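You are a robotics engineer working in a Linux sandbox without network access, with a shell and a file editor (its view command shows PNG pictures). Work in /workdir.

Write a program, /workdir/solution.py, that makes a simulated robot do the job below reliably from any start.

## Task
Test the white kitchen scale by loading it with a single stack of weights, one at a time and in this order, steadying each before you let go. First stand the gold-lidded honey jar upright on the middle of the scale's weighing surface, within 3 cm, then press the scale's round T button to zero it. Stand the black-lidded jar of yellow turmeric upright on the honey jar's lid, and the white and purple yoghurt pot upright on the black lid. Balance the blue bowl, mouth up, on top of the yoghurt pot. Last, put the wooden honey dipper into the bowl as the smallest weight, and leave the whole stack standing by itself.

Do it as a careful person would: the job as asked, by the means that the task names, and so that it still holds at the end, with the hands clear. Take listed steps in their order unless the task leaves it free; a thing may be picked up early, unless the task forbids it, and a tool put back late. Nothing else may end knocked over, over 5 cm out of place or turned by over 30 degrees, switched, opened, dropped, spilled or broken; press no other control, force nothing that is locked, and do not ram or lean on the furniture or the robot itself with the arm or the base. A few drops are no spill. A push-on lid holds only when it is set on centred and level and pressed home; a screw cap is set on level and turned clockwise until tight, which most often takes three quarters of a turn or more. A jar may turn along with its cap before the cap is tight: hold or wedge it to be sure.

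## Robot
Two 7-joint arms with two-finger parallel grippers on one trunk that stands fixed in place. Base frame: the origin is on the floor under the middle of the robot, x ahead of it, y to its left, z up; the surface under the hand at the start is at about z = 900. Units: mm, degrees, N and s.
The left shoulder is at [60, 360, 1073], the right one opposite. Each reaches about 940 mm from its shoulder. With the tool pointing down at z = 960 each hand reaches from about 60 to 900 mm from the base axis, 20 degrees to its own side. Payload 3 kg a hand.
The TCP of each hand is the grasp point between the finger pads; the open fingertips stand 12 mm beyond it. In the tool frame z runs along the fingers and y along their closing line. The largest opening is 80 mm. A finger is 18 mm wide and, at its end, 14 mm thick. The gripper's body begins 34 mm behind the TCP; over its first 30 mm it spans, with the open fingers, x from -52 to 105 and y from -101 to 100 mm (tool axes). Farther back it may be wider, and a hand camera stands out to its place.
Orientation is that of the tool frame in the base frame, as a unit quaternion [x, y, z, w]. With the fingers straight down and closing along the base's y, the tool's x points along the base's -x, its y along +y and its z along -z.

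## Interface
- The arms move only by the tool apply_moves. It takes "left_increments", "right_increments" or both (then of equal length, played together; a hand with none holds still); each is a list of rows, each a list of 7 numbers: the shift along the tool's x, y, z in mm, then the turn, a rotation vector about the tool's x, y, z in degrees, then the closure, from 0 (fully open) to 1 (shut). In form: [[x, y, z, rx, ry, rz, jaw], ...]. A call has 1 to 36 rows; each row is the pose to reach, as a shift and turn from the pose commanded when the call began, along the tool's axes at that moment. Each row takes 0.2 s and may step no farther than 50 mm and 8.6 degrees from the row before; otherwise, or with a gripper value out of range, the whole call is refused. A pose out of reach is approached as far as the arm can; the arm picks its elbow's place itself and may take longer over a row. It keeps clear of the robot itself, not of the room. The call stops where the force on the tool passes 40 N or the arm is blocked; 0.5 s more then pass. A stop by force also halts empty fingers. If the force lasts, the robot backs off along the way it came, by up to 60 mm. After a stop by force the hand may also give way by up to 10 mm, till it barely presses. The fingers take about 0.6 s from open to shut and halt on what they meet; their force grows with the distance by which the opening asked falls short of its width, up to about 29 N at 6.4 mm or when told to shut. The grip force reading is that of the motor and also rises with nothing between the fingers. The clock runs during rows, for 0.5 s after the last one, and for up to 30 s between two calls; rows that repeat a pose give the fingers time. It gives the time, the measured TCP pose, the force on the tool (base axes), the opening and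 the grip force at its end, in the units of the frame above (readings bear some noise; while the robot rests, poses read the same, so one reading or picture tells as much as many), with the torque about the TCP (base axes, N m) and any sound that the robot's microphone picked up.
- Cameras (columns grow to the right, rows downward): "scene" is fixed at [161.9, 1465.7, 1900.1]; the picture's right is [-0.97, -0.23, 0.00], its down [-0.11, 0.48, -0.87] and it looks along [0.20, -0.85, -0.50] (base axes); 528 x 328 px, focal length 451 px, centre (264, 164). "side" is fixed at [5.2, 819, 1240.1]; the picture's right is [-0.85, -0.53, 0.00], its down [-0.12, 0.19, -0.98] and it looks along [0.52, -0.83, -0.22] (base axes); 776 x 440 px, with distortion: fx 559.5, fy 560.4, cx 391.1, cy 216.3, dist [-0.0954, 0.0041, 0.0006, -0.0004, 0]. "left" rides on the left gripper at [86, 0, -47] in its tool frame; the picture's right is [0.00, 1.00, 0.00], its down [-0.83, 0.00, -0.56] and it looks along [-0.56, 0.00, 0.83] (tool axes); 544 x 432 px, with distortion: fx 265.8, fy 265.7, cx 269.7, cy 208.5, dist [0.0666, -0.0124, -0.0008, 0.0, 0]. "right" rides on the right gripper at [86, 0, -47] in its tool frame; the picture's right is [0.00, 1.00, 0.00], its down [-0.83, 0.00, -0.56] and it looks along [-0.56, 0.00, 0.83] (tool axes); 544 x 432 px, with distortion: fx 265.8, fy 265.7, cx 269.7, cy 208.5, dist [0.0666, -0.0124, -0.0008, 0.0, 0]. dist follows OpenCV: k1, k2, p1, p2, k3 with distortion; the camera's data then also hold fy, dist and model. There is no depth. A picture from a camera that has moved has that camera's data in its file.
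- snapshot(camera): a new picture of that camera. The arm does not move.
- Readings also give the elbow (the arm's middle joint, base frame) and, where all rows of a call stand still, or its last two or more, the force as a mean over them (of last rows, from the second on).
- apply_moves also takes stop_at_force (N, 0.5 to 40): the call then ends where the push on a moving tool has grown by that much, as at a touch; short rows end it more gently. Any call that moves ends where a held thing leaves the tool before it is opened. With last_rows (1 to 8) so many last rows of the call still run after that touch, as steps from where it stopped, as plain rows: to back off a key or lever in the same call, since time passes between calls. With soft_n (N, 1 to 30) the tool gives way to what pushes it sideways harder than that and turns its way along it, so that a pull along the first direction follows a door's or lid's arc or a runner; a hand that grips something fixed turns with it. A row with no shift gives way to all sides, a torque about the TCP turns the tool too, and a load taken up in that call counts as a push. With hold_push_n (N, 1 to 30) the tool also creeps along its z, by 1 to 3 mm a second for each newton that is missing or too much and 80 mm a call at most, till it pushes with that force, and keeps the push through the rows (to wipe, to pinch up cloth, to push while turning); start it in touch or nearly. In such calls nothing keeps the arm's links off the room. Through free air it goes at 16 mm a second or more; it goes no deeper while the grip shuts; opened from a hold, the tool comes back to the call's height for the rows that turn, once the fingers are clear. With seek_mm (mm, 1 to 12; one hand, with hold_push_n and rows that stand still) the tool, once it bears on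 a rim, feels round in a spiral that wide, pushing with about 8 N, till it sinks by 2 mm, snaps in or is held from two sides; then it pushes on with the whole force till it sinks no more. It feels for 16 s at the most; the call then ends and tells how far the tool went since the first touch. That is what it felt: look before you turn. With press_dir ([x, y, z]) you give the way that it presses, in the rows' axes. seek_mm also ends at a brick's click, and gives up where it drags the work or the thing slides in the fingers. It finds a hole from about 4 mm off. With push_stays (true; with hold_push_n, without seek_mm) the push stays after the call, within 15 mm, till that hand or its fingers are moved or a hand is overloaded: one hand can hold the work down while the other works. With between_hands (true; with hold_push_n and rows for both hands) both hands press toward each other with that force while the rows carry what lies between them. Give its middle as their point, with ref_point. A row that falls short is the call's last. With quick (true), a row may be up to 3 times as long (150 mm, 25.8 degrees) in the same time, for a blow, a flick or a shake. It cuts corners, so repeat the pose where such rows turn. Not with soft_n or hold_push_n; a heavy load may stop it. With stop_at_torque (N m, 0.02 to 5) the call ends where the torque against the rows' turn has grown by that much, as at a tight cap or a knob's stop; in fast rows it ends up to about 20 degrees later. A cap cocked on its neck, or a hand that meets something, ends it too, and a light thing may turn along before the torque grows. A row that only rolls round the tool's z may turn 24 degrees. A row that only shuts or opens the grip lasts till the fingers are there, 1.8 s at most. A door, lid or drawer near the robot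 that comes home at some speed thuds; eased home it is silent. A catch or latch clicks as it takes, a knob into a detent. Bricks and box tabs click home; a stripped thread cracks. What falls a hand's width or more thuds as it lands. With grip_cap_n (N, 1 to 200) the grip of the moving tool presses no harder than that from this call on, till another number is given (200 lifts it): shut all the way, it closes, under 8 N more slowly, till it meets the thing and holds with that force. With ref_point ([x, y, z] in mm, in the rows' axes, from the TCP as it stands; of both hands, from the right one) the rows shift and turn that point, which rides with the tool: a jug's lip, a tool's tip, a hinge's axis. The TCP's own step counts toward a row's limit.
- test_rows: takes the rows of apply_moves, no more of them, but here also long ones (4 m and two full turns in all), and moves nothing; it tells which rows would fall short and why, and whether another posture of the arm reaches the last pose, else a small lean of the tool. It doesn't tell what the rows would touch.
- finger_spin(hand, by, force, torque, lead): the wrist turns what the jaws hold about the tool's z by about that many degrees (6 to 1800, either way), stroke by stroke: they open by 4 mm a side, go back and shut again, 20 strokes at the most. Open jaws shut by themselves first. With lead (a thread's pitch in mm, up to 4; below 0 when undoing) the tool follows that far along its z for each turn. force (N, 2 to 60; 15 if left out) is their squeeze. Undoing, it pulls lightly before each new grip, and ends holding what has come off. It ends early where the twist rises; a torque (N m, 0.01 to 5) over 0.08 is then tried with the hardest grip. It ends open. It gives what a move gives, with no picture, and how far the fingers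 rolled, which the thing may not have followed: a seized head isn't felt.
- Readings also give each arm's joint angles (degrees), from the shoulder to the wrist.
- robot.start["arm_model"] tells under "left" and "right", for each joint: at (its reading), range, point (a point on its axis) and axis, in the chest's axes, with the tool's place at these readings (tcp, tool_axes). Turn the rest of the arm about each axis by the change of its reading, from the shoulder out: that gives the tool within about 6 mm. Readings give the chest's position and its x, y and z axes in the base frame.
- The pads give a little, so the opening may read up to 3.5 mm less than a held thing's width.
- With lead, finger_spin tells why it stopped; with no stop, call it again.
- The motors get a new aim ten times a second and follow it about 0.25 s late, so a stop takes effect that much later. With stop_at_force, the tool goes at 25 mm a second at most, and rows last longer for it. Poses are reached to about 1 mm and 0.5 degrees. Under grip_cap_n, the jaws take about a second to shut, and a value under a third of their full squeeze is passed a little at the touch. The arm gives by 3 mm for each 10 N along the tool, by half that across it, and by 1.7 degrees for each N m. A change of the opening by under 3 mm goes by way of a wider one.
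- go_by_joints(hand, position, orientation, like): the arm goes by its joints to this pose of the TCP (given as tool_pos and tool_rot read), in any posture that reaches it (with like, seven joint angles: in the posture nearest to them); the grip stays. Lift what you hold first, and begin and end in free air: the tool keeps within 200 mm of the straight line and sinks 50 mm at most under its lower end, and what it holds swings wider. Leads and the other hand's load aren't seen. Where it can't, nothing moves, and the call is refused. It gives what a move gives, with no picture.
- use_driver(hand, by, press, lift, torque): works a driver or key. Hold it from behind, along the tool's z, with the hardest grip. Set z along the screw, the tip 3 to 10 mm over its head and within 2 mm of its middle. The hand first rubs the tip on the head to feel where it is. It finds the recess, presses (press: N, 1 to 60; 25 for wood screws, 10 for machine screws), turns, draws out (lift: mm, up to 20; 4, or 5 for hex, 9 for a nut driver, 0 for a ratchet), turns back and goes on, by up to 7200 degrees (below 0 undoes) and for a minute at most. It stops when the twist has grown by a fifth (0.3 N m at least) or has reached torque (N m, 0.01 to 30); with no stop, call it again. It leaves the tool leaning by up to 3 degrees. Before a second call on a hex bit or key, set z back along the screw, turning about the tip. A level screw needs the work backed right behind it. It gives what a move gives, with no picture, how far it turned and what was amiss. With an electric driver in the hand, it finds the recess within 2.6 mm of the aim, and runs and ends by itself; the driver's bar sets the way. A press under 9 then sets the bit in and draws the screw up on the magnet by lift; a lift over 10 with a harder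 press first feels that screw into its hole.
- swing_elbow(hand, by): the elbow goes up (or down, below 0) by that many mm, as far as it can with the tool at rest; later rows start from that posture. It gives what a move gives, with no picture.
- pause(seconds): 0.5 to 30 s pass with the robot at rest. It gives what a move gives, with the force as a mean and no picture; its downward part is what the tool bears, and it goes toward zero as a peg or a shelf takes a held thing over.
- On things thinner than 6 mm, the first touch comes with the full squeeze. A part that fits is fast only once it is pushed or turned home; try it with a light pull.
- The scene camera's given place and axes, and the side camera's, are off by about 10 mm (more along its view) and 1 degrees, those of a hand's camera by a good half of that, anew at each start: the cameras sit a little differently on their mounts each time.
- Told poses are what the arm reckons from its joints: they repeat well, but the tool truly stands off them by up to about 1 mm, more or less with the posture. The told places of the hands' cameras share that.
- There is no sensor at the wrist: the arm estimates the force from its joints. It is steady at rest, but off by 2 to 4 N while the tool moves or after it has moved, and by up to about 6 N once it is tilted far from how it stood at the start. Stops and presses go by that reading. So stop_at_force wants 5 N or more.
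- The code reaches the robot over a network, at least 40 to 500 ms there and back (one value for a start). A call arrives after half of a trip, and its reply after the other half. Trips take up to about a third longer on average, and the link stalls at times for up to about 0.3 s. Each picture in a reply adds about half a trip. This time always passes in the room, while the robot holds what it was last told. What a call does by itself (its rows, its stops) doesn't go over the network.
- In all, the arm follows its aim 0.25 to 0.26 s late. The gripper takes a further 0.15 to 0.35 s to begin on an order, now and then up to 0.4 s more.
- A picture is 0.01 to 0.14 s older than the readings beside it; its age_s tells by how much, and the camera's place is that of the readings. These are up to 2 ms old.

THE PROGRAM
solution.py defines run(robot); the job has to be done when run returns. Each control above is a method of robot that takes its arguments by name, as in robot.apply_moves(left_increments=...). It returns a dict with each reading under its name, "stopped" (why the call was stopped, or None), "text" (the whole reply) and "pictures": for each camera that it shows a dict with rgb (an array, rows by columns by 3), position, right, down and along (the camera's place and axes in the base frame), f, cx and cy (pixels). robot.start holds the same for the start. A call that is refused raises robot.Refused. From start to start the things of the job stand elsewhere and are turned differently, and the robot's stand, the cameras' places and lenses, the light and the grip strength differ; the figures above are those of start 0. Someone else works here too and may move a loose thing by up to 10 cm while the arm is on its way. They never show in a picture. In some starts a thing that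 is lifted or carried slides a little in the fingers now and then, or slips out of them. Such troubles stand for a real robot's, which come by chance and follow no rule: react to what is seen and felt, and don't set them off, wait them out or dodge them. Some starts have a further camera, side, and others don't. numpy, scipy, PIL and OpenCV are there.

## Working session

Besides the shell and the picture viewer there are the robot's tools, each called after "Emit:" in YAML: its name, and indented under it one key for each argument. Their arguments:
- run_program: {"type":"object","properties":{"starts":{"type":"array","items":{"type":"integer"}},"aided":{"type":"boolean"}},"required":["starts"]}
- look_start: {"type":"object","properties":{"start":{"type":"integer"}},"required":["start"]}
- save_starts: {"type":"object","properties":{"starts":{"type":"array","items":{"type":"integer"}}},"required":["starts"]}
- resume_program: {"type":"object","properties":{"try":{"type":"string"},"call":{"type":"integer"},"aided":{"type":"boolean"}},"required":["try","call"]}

Start 0 reads:
clock: 0.0
left_tool_pos: [633.6, 246.8, 1192.2]
left_tool_rot: [0.0, 1.0, 0.0, 0.0]
left_wrist_force: [0.0, 0.0, 0.0]
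left_ft_torque: [0.0, 0.0, 0.0]
left_gripper_width: 80.0
left_grasp_force: 0.0
left_joint angles: [7.6, 4.0, 3.7, 95.7, -0.3, 80.4, 11.4]
left_elbow: [163.0, 340.9, 1381.8]
right_tool_pos: [568.6, -280.4, 1240.0]
right_tool_rot: [0.001, 1.0, 0.0, 0.001]
right_wrist_force: [0.0, 0.0, 0.0]
right_ft_torque: [0.0, 0.0, 0.0]
right_gripper_width: 80.0
right_grasp_force: 0.1
right_joint angles: [3.4, -8.2, 5.0, 103.1, 0.7, 85.1, 8.4]
right_elbow: [96.0, -351.1, 1396.9]
chest position: [0.0, -0.1, 1073.0]
chest axes: [[1.0, 0.0, 0.0], [0.0, 1.0, 0.0], [0.0, 0.0, 1.0]]
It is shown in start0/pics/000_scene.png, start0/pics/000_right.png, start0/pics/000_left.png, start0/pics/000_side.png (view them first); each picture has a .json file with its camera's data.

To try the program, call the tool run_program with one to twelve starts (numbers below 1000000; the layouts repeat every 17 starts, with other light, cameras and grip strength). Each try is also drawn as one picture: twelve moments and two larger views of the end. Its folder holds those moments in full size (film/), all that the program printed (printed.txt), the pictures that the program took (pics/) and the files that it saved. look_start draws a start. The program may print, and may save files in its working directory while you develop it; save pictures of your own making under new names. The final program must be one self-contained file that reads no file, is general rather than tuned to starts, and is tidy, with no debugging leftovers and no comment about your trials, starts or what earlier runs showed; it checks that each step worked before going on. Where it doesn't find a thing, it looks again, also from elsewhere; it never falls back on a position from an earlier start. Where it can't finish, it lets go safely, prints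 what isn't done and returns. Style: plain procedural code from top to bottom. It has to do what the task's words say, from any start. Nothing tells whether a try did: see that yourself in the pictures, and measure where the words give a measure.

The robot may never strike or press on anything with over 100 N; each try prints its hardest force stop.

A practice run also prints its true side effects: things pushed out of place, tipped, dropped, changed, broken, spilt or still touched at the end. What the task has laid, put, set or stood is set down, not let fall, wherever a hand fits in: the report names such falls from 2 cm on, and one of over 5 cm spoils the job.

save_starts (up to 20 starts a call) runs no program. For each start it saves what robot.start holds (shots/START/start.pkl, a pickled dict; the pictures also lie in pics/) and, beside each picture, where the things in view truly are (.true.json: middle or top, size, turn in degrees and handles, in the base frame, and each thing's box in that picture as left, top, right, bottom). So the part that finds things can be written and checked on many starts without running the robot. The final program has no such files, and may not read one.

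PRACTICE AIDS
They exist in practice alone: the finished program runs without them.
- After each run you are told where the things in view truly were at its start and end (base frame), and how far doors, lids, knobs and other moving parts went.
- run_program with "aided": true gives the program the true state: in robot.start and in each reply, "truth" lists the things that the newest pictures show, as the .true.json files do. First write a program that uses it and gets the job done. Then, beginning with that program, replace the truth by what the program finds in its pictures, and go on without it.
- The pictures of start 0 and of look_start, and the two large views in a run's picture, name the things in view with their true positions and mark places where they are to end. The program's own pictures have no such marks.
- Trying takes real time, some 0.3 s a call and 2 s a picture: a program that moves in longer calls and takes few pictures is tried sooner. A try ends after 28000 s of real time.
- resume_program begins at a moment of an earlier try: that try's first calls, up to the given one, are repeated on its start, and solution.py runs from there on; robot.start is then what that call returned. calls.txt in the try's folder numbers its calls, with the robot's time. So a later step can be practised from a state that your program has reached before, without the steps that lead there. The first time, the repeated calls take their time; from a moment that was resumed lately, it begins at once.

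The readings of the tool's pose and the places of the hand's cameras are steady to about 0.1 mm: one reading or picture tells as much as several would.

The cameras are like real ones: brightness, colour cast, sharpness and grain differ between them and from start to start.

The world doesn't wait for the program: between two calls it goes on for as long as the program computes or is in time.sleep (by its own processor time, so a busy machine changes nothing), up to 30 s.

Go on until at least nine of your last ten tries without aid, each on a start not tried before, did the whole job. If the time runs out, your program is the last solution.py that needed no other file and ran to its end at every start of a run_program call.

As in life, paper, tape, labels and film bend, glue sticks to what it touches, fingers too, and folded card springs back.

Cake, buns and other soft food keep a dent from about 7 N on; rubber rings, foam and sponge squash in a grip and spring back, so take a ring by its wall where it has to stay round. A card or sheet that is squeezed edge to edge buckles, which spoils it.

```bash
cd /workdir; ls -laR . | head -50; cat start0/pics/*.json | head -150; nproc; free -g; python3 -c "import cv2, scipy, numpy; print(cv2.__version__, scipy.__version__, numpy.__version__)"; pip list 2>/dev/null
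```

```text
.:
total 16
drwxr-xr-x  4 agent agent 4096 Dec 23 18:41 .
drwxr-xr-x 22 root  root  4096 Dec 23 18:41 ..
drwxr-xr-x  2 agent agent 4096 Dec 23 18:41 pics
drwxr-xr-x  3 agent agent 4096 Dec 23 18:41 start0

./pics:
total 8
drwxr-xr-x 2 agent agent 4096 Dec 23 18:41 .
drwxr-xr-x 4 agent agent 4096 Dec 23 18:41 ..

./start0:
total 12
drwxr-xr-x 3 agent agent 4096 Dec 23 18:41 .
drwxr-xr-x 4 agent agent 4096 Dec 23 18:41 ..
drwxr-xr-x 2 agent agent 4096 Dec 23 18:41 pics

./start0/pics:
total 1352
drwxr-xr-x 2 agent agent   4096 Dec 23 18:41 .
drwxr-xr-x 3 agent agent   4096 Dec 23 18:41 ..
-rw-r--r-- 1 agent agent    269 Jan  1  1970 000_left.json
-rw-r--r-- 1 agent agent 295998 Jan  1  1970 000_left.png
-rw-r--r-- 1 agent agent    271 Jan  1  1970 000_right.json
-rw-r--r-- 1 agent agent 338626 Jan  1  1970 000_right.png
-rw-r--r-- 1 agent agent    198 Jan  1  1970 000_scene.json
-rw-r--r-- 1 agent agent 279934 Jan  1  1970 000_scene.png
-rw-r--r-- 1 agent agent    272 Jan  1  1970 000_side.json
-rw-r--r-- 1 agent agent 434748 Jan  1  1970 000_side.png
{"position": [548.5, 246.6, 1239.2], "right": [-0.0004, 1.0, 0.0007], "down": [0.8276, 0.0001, 0.5615], "along": [0.5615, 0.0008, -0.8276], "f": 265.8, "cx": 269.7, "cy": 208.5, "fy": 265.7, "dist": [0.0666, -0.0124, -0.0008, 0.0, 0], "model": "radial", "age_s": 0.114}{"position": [482.5, -279.7, 1287.7], "right": [0.0012, 1.0, 0.0006], "down": [0.8265, -0.0013, 0.5629], "along": [0.5629, -0.0002, -0.8265], "f": 265.8, "cx": 269.7, "cy": 208.5, "fy": 265.7, "dist": [0.0666, -0.0124, -0.0008, 0.0, 0], "model": "radial", "age_s": 0.123}{"position": [161.9, 1465.7, 1900.1], "right": [-0.9741, -0.2263, 0.0], "down": [-0.1124, 0.4839, -0.8679], "along": [0.1964, -0.8454, -0.4968], "f": 450.6, "cx": 264.0, "cy": 164.0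, "age_s": 0.108}{"position": [5.2, 819.0, 1240.1], "right": [-0.8472, -0.5312, 0.0], "down": [-0.1172, 0.187, -0.9753], "along": [0.5181, -0.8264, -0.2207], "f": 559.5, "cx": 391.1, "cy": 216.3, "fy": 560.4, "dist": [-0.0954, 0.0041, 0.0006, -0.0004, 0], "model": "radial", "age_s": 0.12}2
               total        used        free      shared  buff/cache   available
Mem:               3           0           3           0           0           3
Swap:              0           0           0
4.12.0 1.16.1 2.3.5
```

View /workdir/start0/pics/000_scene.png

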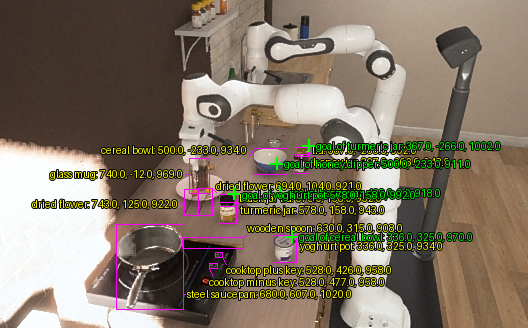

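View /workdir/start0/pics/000_right.png

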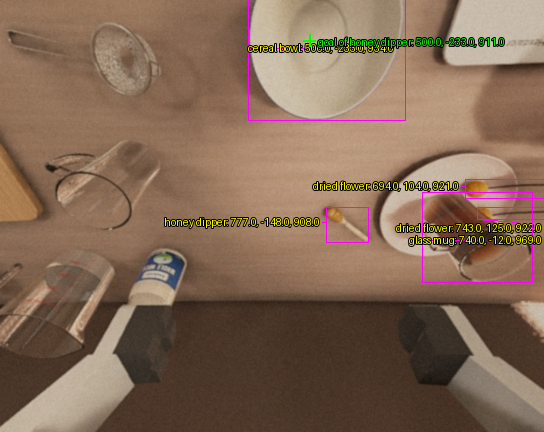

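View /workdir/start0/pics/000_left.png

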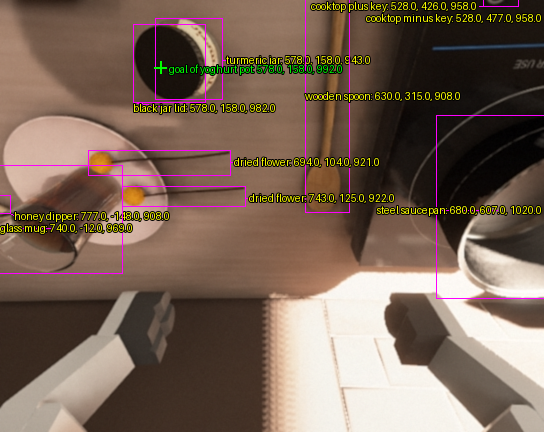

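View /workdir/start0/pics/000_side.png

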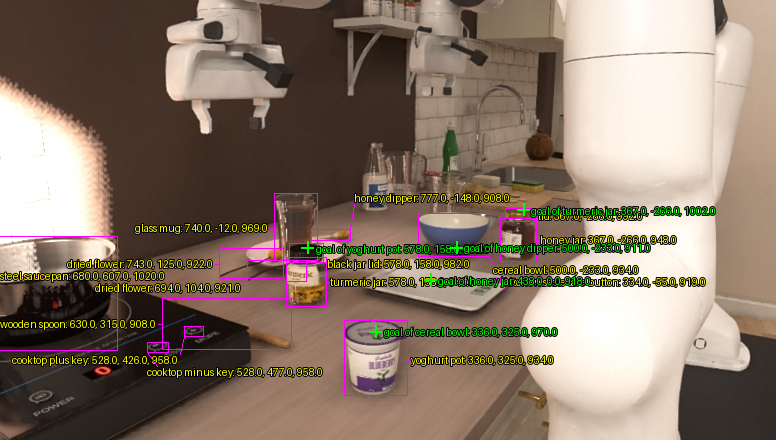

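Emit:
save_starts:
  starts: [0,1,2,3,4,5,6,7,8,9,10,11,12,13,14,15,16]

```text
shots/0: start.pkl, pics/000_scene.true.json, pics/000_right.true.json, pics/000_left.true.json, pics/000_side.true.json
shots/1: start.pkl, pics/000_scene.true.json, pics/000_right.true.json, pics/000_left.true.json, pics/000_side.true.json
shots/2: start.pkl, pics/000_scene.true.json, pics/000_right.true.json, pics/000_left.true.json, pics/000_side.true.json
shots/3: start.pkl, pics/000_scene.true.json, pics/000_right.true.json, pics/000_left.true.json, pics/000_side.true.json
shots/4: start.pkl, pics/000_scene.true.json, pics/000_right.true.json, pics/000_left.true.json, pics/000_side.true.json
shots/5: start.pkl, pics/000_scene.true.json, pics/000_right.true.json, pics/000_left.true.json, pics/000_side.true.json
shots/6: start.pkl, pics/000_scene.true.json, pics/000_right.true.json, pics/000_left.true.json, pics/000_side.true.json
shots/7: start.pkl, pics/000_scene.true.json, pics/000_right.true.json, pics/000_left.true.json, pics/000_side.true.json
shots/8: start.pkl, pics/000_scene.true.json, pics/000_right.true.json, pics/000_left.true.json, pics/000_side.true.json
shots/9: start.pkl, pics/000_scene.true.json, pics/000_right.true.json, pics/000_left.true.json, pics/000_side.true.json
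shots/10: start.pkl, pics/000_scene.true.json, pics/000_right.true.json, pics/000_left.true.json, pics/000_side.true.json
shots/11: start.pkl, pics/000_scene.true.json, pics/000_right.true.json, pics/000_left.true.json, pics/000_side.true.json
shots/12: start.pkl, pics/000_scene.true.json, pics/000_right.true.json, pics/000_left.true.json, pics/000_side.true.json
shots/13: start.pkl, pics/000_scene.true.json, pics/000_right.true.json, pics/000_left.true.json, pics/000_side.true.json
shots/14: start.pkl, pics/000_scene.true.json, pics/000_right.true.json, pics/000_left.true.json, pics/000_side.true.json
shots/15: start.pkl, pics/000_scene.true.json, pics/000_right.true.json, pics/000_left.true.json, pics/000_side.true.json
shots/16: start.pkl, pics/000_scene.true.json, pics/000_right.true.json, pics/000_left.true.json, pics/000_side.true.json
```

```bash
cd /workdir; ls -R shots/0; cat shots/0/pics/000_scene.true.json; echo; cat shots/0/pics/000_side.true.json; python3 -c "
import pickle
s=pickle.load(open('shots/0/start.pkl','rb'))
for k,v in s.items():
    if k=='pictures':
        for c,p in v.items(): print(c,{a:(b if a!='rgb' else b.shape) for a,b in p.items()})
    else: print(k,v)
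"; for i in $(seq 0 16); do ls shots/$i/pics | tr '\n' ' '; echo; done
```

```text
shots/0:
pics
start.pkl

shots/0/pics:
000_left.json
000_left.png
000_left.true.json
000_right.json
000_right.png
000_right.true.json
000_scene.json
000_scene.png
000_scene.true.json
000_side.json
000_side.png
000_side.true.json
{"time_s": 0.0, "things": [{"name": "honey jar", "centre": [367.0, -266.0, 948.0], "size": [70.0, 70.0, 96.0], "yaw": 114.0, "tilt": 0, "foot_top_z": [900.0, 996.0], "box": [293, 154, 309, 173]}, {"name": "kitchen scale pan", "top": [438.0, 0.0, 918.0], "size": [146.0, 140.0], "yaw": -90.0}, {"name": "kitchen scale tare button", "centre": [334.0, -55.0, 919.0], "handles": [[334.0, -55.0, 921.0]], "moves": "slides", "axis": [0.0, 0.0, -1.0], "now": -0.0, "shut_open": [0.0, 2.0]}, {"name": "turmeric jar", "centre": [578.0, 158.0, 943.0], "size": [64.0, 64.0, 86.0], "yaw": -170.0, "tilt": 0, "foot_top_z": [900.0, 986.0], "box": [219, 202, 236, 223]}, {"name": "lid", "centre": [367.0, -266.0, 992.0], "size": [60.0, 59.0, 14.0], "yaw": 114.0, "tilt": 0, "foot_top_z": [985.0, 999.0], "box": [295, 147, 308, 156]}, {"name": "yoghurt pot", "centre": [336.0, 325.0, 934.0], "size": [68.0, 68.0, 67.0], "yaw": -123.0, "tilt": 0, "foot_top_z": [900.0, 967.0], "box": [273, 235, 296, 262]}, {"name": "black jar lid", "centre": [578.0, 158.0, 982.0], "size": [54.0, 54.0, 15.0], "yaw": -170.0, "tilt": 0, "foot_top_z": [974.0, 989.0], "box": [219, 194, 235, 206]}, {"name": "cereal bowl", "centre": [500.0, -233.0, 934.0], "size": [150.0, 148.0, 68.0], "yaw": -90.0, "tilt": 0, "foot_top_z": [900.0, 968.0], "box": [253, 148, 287, 174]}, {"name": "honey dipper", "centre": [777.0, -148.0, 908.0], "size": [108.0, 22.0, 22.0], "yaw": -132.0, "tilt": 6, "foot_top_z": [892.0, 924.0]}, {"name":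 "wooden spoon", "centre": [630.0, 315.0, 908.0], "size": [299.0, 48.0, 16.0], "yaw": 2.0, "tilt": 0, "foot_top_z": [900.0, 916.0], "handles": [[571.0, 313.0, 906.0]], "box": [182, 237, 243, 248]}, {"name": "cooktop plus key", "centre": [528.0, 426.0, 958.0], "handles": [[528.0, 426.0, 959.0]], "moves": "slides", "axis": [0.0, 0.0, -1.0], "now": -0.0, "shut_open": [0.0, 2.0], "box": [215, 252, 222, 257]}, {"name": "dried flower", "centre": [743.0, 125.0, 922.0], "size": [171.0, 33.0, 28.0], "yaw": -90.0, "tilt": 0, "foot_top_z": [908.0, 936.0], "box": [184, 189, 198, 215]}, {"name": "cooktop minus key", "centre": [528.0, 477.0, 958.0], "handles": [[528.0, 477.0, 959.0]], "moves": "slides", "axis": [0.0, 0.0, -1.0], "now": -0.0, "shut_open": [0.0, 2.0], "box": [209, 263, 217, 268]}, {"name": "dried flower", "centre": [694.0, 104.0, 921.0], "size": [180.0, 33.0, 26.0], "yaw": -90.0, "tilt": 0, "foot_top_z": [908.0, 934.0], "box": [198, 188, 212, 215]}, {"name": "glass mug", "centre": [740.0, -12.0, 969.0], "size": [104.0, 80.0, 121.0], "yaw": -90.0, "tilt": 0, "foot_top_z": [908.0, 1029.0], "box": [189, 158, 209, 193]}, {"name": "steel saucepan", "centre": [680.0, 607.0, 1020.0], "size": [372.0, 188.0, 124.0], "yaw": 106.0, "tilt": 0, "foot_top_z": [958.0, 1082.0], "handles": [[650.0, 712.0, 1066.0]], "box": [116, 224, 183, 309]}]}
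{"time_s": 0.0, "things": [{"name": "honey jar", "centre": [367.0, -266.0, 948.0], "size": [70.0, 70.0, 96.0], "yaw": 114.0, "tilt": 0, "foot_top_z": [900.0, 996.0], "box": [500, 218, 536, 261]}, {"name": "kitchen scale pan", "top": [438.0, 0.0, 918.0], "size": [146.0, 140.0], "yaw": -90.0}, {"name": "kitchen scale tare button", "centre": [334.0, -55.0, 919.0], "handles": [[334.0, -55.0, 921.0]], "moves": "slides", "axis": [0.0, 0.0, -1.0], "now": -0.0, "shut_open": [0.0, 2.0], "box": [490, 278, 500, 282]}, {"name": "turmeric jar", "centre": [578.0, 158.0, 943.0], "size": [64.0, 64.0, 86.0], "yaw": -170.0, "tilt": 0, "foot_top_z": [900.0, 986.0], "box": [286, 257, 326, 306]}, {"name": "lid", "centre": [367.0, -266.0, 992.0], "size": [60.0, 59.0, 14.0], "yaw": 114.0, "tilt": 0, "foot_top_z": [985.0, 999.0], "box": [505, 208, 534, 221]}, {"name": "yoghurt pot", "centre": [336.0, 325.0, 934.0], "size": [68.0, 68.0, 67.0], "yaw": -123.0, "tilt": 0, "foot_top_z": [900.0, 967.0], "box": [344, 320, 407, 395]}, {"name": "black jar lid", "centre": [578.0, 158.0, 982.0], "size": [54.0, 54.0, 15.0], "yaw": -170.0, "tilt": 0, "foot_top_z": [974.0, 989.0], "box": [289, 243, 323, 262]}, {"name": "cereal bowl", "centre": [500.0, -233.0, 934.0], "size": [150.0, 148.0, 68.0], "yaw": -90.0, "tilt": 0, "foot_top_z": [900.0, 968.0], "box": [418, 213, 489, 256]}, {"name": "honey dipper", "centre": [777.0, -148.0, 908.0], "size": [108.0, 22.0, 22.0], "yaw": -132.0, "tilt": 6, "foot_top_z": [892.0, 924.0], "box": [311, 229, 350, 240]}, {"name": "wooden spoon", "centre": [630.0, 315.0, 908.0], "size": [299.0, 48.0, 16.0], "yaw": 2.0, "tilt": 0, "foot_top_z": [900.0, 916.0], "handles": [[571.0, 313.0, 906.0]], "box": [162, 298, 291, 349]}, {"name": "cooktop plus key", "centre": [528.0, 426.0, 958.0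], "handles": [[528.0, 426.0, 959.0]], "moves": "slides", "axis": [0.0, 0.0, -1.0], "now": -0.0, "shut_open": [0.0, 2.0], "box": [184, 326, 203, 336]}, {"name": "dried flower", "centre": [743.0, 125.0, 922.0], "size": [171.0, 33.0, 28.0], "yaw": -90.0, "tilt": 0, "foot_top_z": [908.0, 936.0], "box": [219, 248, 283, 278]}, {"name": "cooktop minus key", "centre": [528.0, 477.0, 958.0], "handles": [[528.0, 477.0, 959.0]], "moves": "slides", "axis": [0.0, 0.0, -1.0], "now": -0.0, "shut_open": [0.0, 2.0], "box": [147, 342, 168, 352]}, {"name": "dried flower", "centre": [694.0, 104.0, 921.0], "size": [180.0, 33.0, 26.0], "yaw": -90.0, "tilt": 0, "foot_top_z": [908.0, 934.0], "box": [247, 260, 306, 281]}, {"name": "glass mug", "centre": [740.0, -12.0, 969.0], "size": [104.0, 80.0, 121.0], "yaw": -90.0, "tilt": 0, "foot_top_z": [908.0, 1029.0], "box": [274, 193, 317, 260]}, {"name": "steel saucepan", "centre": [680.0, 607.0, 1020.0], "size": [372.0, 188.0, 124.0], "yaw": 106.0, "tilt": 0, "foot_top_z": [958.0, 1082.0], "handles": [[650.0, 712.0, 1066.0]], "box": [-11, 236, 117, 350]}]}stopped None
text clock: 0.0
left_tool_pos: [633.6, 246.8, 1192.2]
left_tool_rot: [0.0, 1.0, 0.0, 0.0]
left_wrist_force: [0.0, 0.0, 0.0]
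left_ft_torque: [0.0, 0.0, 0.0]
left_gripper_width: 80.0
left_grasp_force: 0.0
left_joint angles: [7.6, 4.0, 3.7, 95.7, -0.3, 80.4, 11.4]
left_elbow: [163.0, 340.9, 1381.8]
right_tool_pos: [568.6, -280.4, 1240.0]
right_tool_rot: [0.001, 1.0, 0.0, 0.001]
right_wrist_force: [0.0, 0.0, 0.0]
right_ft_torque: [0.0, 0.0, 0.0]
right_gripper_width: 80.0
right_grasp_force: 0.1
right_joint angles: [3.4, -8.2, 5.0, 103.1, 0.7, 85.1, 8.4]
right_elbow: [96.0, -351.1, 1396.9]
chest position: [0.0, -0.1, 1073.0]
chest axes: [[1.0, 0.0, 0.0], [0.0, 1.0, 0.0], [0.0, 0.0, 1.0]]
clock 0.0
left_tool_pos [633.6, 246.8, 1192.2]
left_tool_rot [0.0, 1.0, 0.0, 0.0]
left_wrist_force [0.0, 0.0, 0.0]
left_ft_torque [0.0, 0.0, 0.0]
left_gripper_width 80.0
left_grasp_force 0.0
left_joint angles [7.6, 4.0, 3.7, 95.7, -0.3, 80.4, 11.4]
left_elbow [163.0, 340.9, 1381.8]
right_tool_pos [568.6, -280.4, 1240.0]
right_tool_rot [0.001, 1.0, 0.0, 0.001]
right_wrist_force [0.0, 0.0, 0.0]
right_ft_torque [0.0, 0.0, 0.0]
right_gripper_width 80.0
right_grasp_force 0.1
right_joint angles [3.4, -8.2, 5.0, 103.1, 0.7, 85.1, 8.4]
right_elbow [96.0, -351.1, 1396.9]
chest position [0.0, -0.1, 1073.0]
chest axes [[1.0, 0.0, 0.0], [0.0, 1.0, 0.0], [0.0, 0.0, 1.0]]
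scene {'position': array([ 161.9, 1465.7, 1900.1]), 'right': array([-0.9741, -0.2263,  0.    ]), 'down': array([-0.1124,  0.4839, -0.8679]), 'along': array([ 0.1964, -0.8454, -0.4968]), 'f': 450.6, 'cx': 264.0, 'cy': 164.0, 'age_s': 0.108, 'rgb': (328, 528, 3)}
right {'position': array([ 482.5, -279.7, 1287.7]), 'right': array([1.2e-03, 1.0e+00, 6.0e-04]), 'down': array([ 0.8265, -0.0013,  0.5629]), 'along': array([ 5.629e-01, -2.000e-04, -8.265e-01]), 'f': 265.8, 'cx': 269.7, 'cy': 208.5, 'fy': 265.7, 'dist': array([ 0.0666, -0.0124, -0.0008,  0.    ,  0.    ]), 'model': 'radial', 'age_s': 0.123, 'rgb': (432, 544, 3)}
left {'position': array([ 548.5,  246.6, 1239.2]), 'right': array([-4.e-04,  1.e+00,  7.e-04]), 'down': array([8.276e-01, 1.000e-04, 5.615e-01]), 'along': array([ 5.615e-01,  8.000e-04, -8.276e-01]), 'f': 265.8, 'cx': 269.7, 'cy': 208.5, 'fy': 265.7, 'dist': array([ 0.0666, -0.0124, -0.0008,  0.    ,  0.    ]), 'model': 'radial', 'age_s': 0.114, 'rgb': (432, 544, 3)}
side {'position': array([   5.2,  819. , 1240.1]), 'right': array([-0.8472, -0.5312,  0.    ]), 'down': array([-0.1172,  0.187 , -0.9753]), 'along': array([ 0.5181, -0.8264, -0.2207]), 'f': 559.5, 'cx': 391.1, 'cy': 216.3, 'fy': 560.4, 'dist': array([-0.0954,  0.0041,  0.0006, -0.0004,  0.    ]), 'model': 'radial', 'age_s': 0.12, 'rgb': (440, 776, 3)}
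arm_model {'left': {'at': [7.64, 4.02, 3.68, 95.65, -0.26, 80.37, 11.37], 'range': [[-164.0, 164.0], [-99.0, 99.0], [-164.0, 164.0], [6.0, 174.0], [-164.0, 164.0], [-33.0, 179.0], [-209.0, 119.0]], 'point': [[60.0, 360.0, 0.0], [60.0, 360.0, 0.0], [81.9, 357.1, 315.2], [162.6, 340.9, 309.5], [547.4, 264.0, 326.4], [547.4, 264.0, 326.4], [633.6, 246.7, 219.3]], 'axis': [[0.0, 0.0, -1.0], [0.133, 0.9911, 0.0], [-0.0694, 0.0093, -0.9975], [0.1962, 0.9806, -0.0045], [-0.9665, 0.1941, 0.1678], [0.1969, 0.9804, 0.0], [0.0004, -0.0001, 1.0]], 'slides': [False, False, False, False, False, False, False], 'tcp': [633.6, 246.7, 119.3], 'tool_axes': [[-1.0, -0.0001, 0.0004], [-0.0001, 1.0, 0.0001], [-0.0004, 0.0001, -1.0]]}, 'right': {'at': [3.41, -8.2, 5.04, 103.06, 0.73, 85.05, 8.4], 'range': [[-164.0, 164.0], [-99.0, 99.0], [-164.0, 164.0], [6.0, 174.0], [-164.0, 164.0], [-33.0, 179.0], [-209.0, 119.0]], 'point': [[60.0, -360.0, 0.0], [60.0, -360.0, 0.0], [15.0, -362.7, 312.8], [95.8, -350.6, 324.5], [481.1, -293.1, 374.0], [481.1, -293.1, 374.0], [568.3, -280.4, 267.1]], 'axis': [[0.0, 0.0, 1.0], [-0.0594, 0.9982, 0.0], [-0.1424, -0.0085, 0.9898], [-0.1459, 0.9892, -0.0125], [0.9859, 0.1444, -0.0852], [-0.1449, 0.9895, 0.0002], [0.001, 0.0004, -1.0]], 'slides': [False, False, False, False, False, False, False], 'tcp': [568.4, -280.3, 167.1], 'tool_axes': [[-1.0, 0.0013, -0.001], [0.0013, 1.0, 0.0004], [0.001, 0.0004, -1.0]]}}
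000_left.json 000_left.png 000_left.true.json 000_right.json 000_right.png 000_right.true.json 000_scene.json 000_scene.png 000_scene.true.json 000_side.json 000_side.png 000_side.true.json 
000_left.json 000_left.png 000_left.true.json 000_right.json 000_right.png 000_right.true.json 000_scene.json 000_scene.png 000_scene.true.json 000_side.json 000_side.png 000_side.true.json 
000_left.json 000_left.png 000_left.true.json 000_right.json 000_right.png 000_right.true.json 000_scene.json 000_scene.png 000_scene.true.json 000_side.json 000_side.png 000_side.true.json 
000_left.json 000_left.png 000_left.true.json 000_right.json 000_right.png 000_right.true.json 000_scene.json 000_scene.png 000_scene.true.json 000_side.json 000_side.png 000_side.true.json 
000_left.json 000_left.png 000_left.true.json 000_right.json 000_right.png 000_right.true.json 000_scene.json 000_scene.png 000_scene.true.json 000_side.json 000_side.png 000_side.true.json 
000_left.json 000_left.png 000_left.true.json 000_right.json 000_right.png 000_right.true.json 000_scene.json 000_scene.png 000_scene.true.json 000_side.json 000_side.png 000_side.true.json 
000_left.json 000_left.png 000_left.true.json 000_right.json 000_right.png 000_right.true.json 000_scene.json 000_scene.png 000_scene.true.json 000_side.json 000_side.png 000_side.true.json 
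000_left.json 000_left.png 000_left.true.json 000_right.json 000_right.png 000_right.true.json 000_scene.json 000_scene.png 000_scene.true.json 000_side.json 000_side.png 000_side.true.json 
000_left.json 000_left.png 000_left.true.json 000_right.json 000_right.png 000_right.true.json 000_scene.json 000_scene.png 000_scene.true.json 000_side.json 000_side.png 000_side.true.json 
000_left.json 000_left.png 000_left.true.json 000_right.json 000_right.png 000_right.true.json 000_scene.json 000_scene.png 000_scene.true.json 000_side.json 000_side.png 000_side.true.json 
000_left.json 000_left.png 000_left.true.json 000_right.json 000_right.png 000_right.true.json 000_scene.json 000_scene.png 000_scene.true.json 000_side.json 000_side.png 000_side.true.json 
000_left.json 000_left.png 000_left.true.json 000_right.json 000_right.png 000_right.true.json 000_scene.json 000_scene.png 000_scene.true.json 000_side.json 000_side.png 000_side.true.json 
000_left.json 000_left.png 000_left.true.json 000_right.json 000_right.png 000_right.true.json 000_scene.json 000_scene.png 000_scene.true.json 000_side.json 000_side.png 000_side.true.json 
000_left.json 000_left.png 000_left.true.json 000_right.json 000_right.png 000_right.true.json 000_scene.json 000_scene.png 000_scene.true.json 000_side.json 000_side.png 000_side.true.json 
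000_left.json 000_left.png 000_left.true.json 000_right.json 000_right.png 000_right.true.json 000_scene.json 000_scene.png 000_scene.true.json 000_side.json 000_side.png 000_side.true.json 
000_left.json 000_left.png 000_left.true.json 000_right.json 000_right.png 000_right.true.json 000_scene.json 000_scene.png 000_scene.true.json 000_side.json 000_side.png 000_side.true.json 
000_left.json 000_left.png 000_left.true.json 000_right.json 000_right.png 000_right.true.json 000_scene.json 000_scene.png 000_scene.true.json 000_side.json 000_side.png 000_side.true.json 
```

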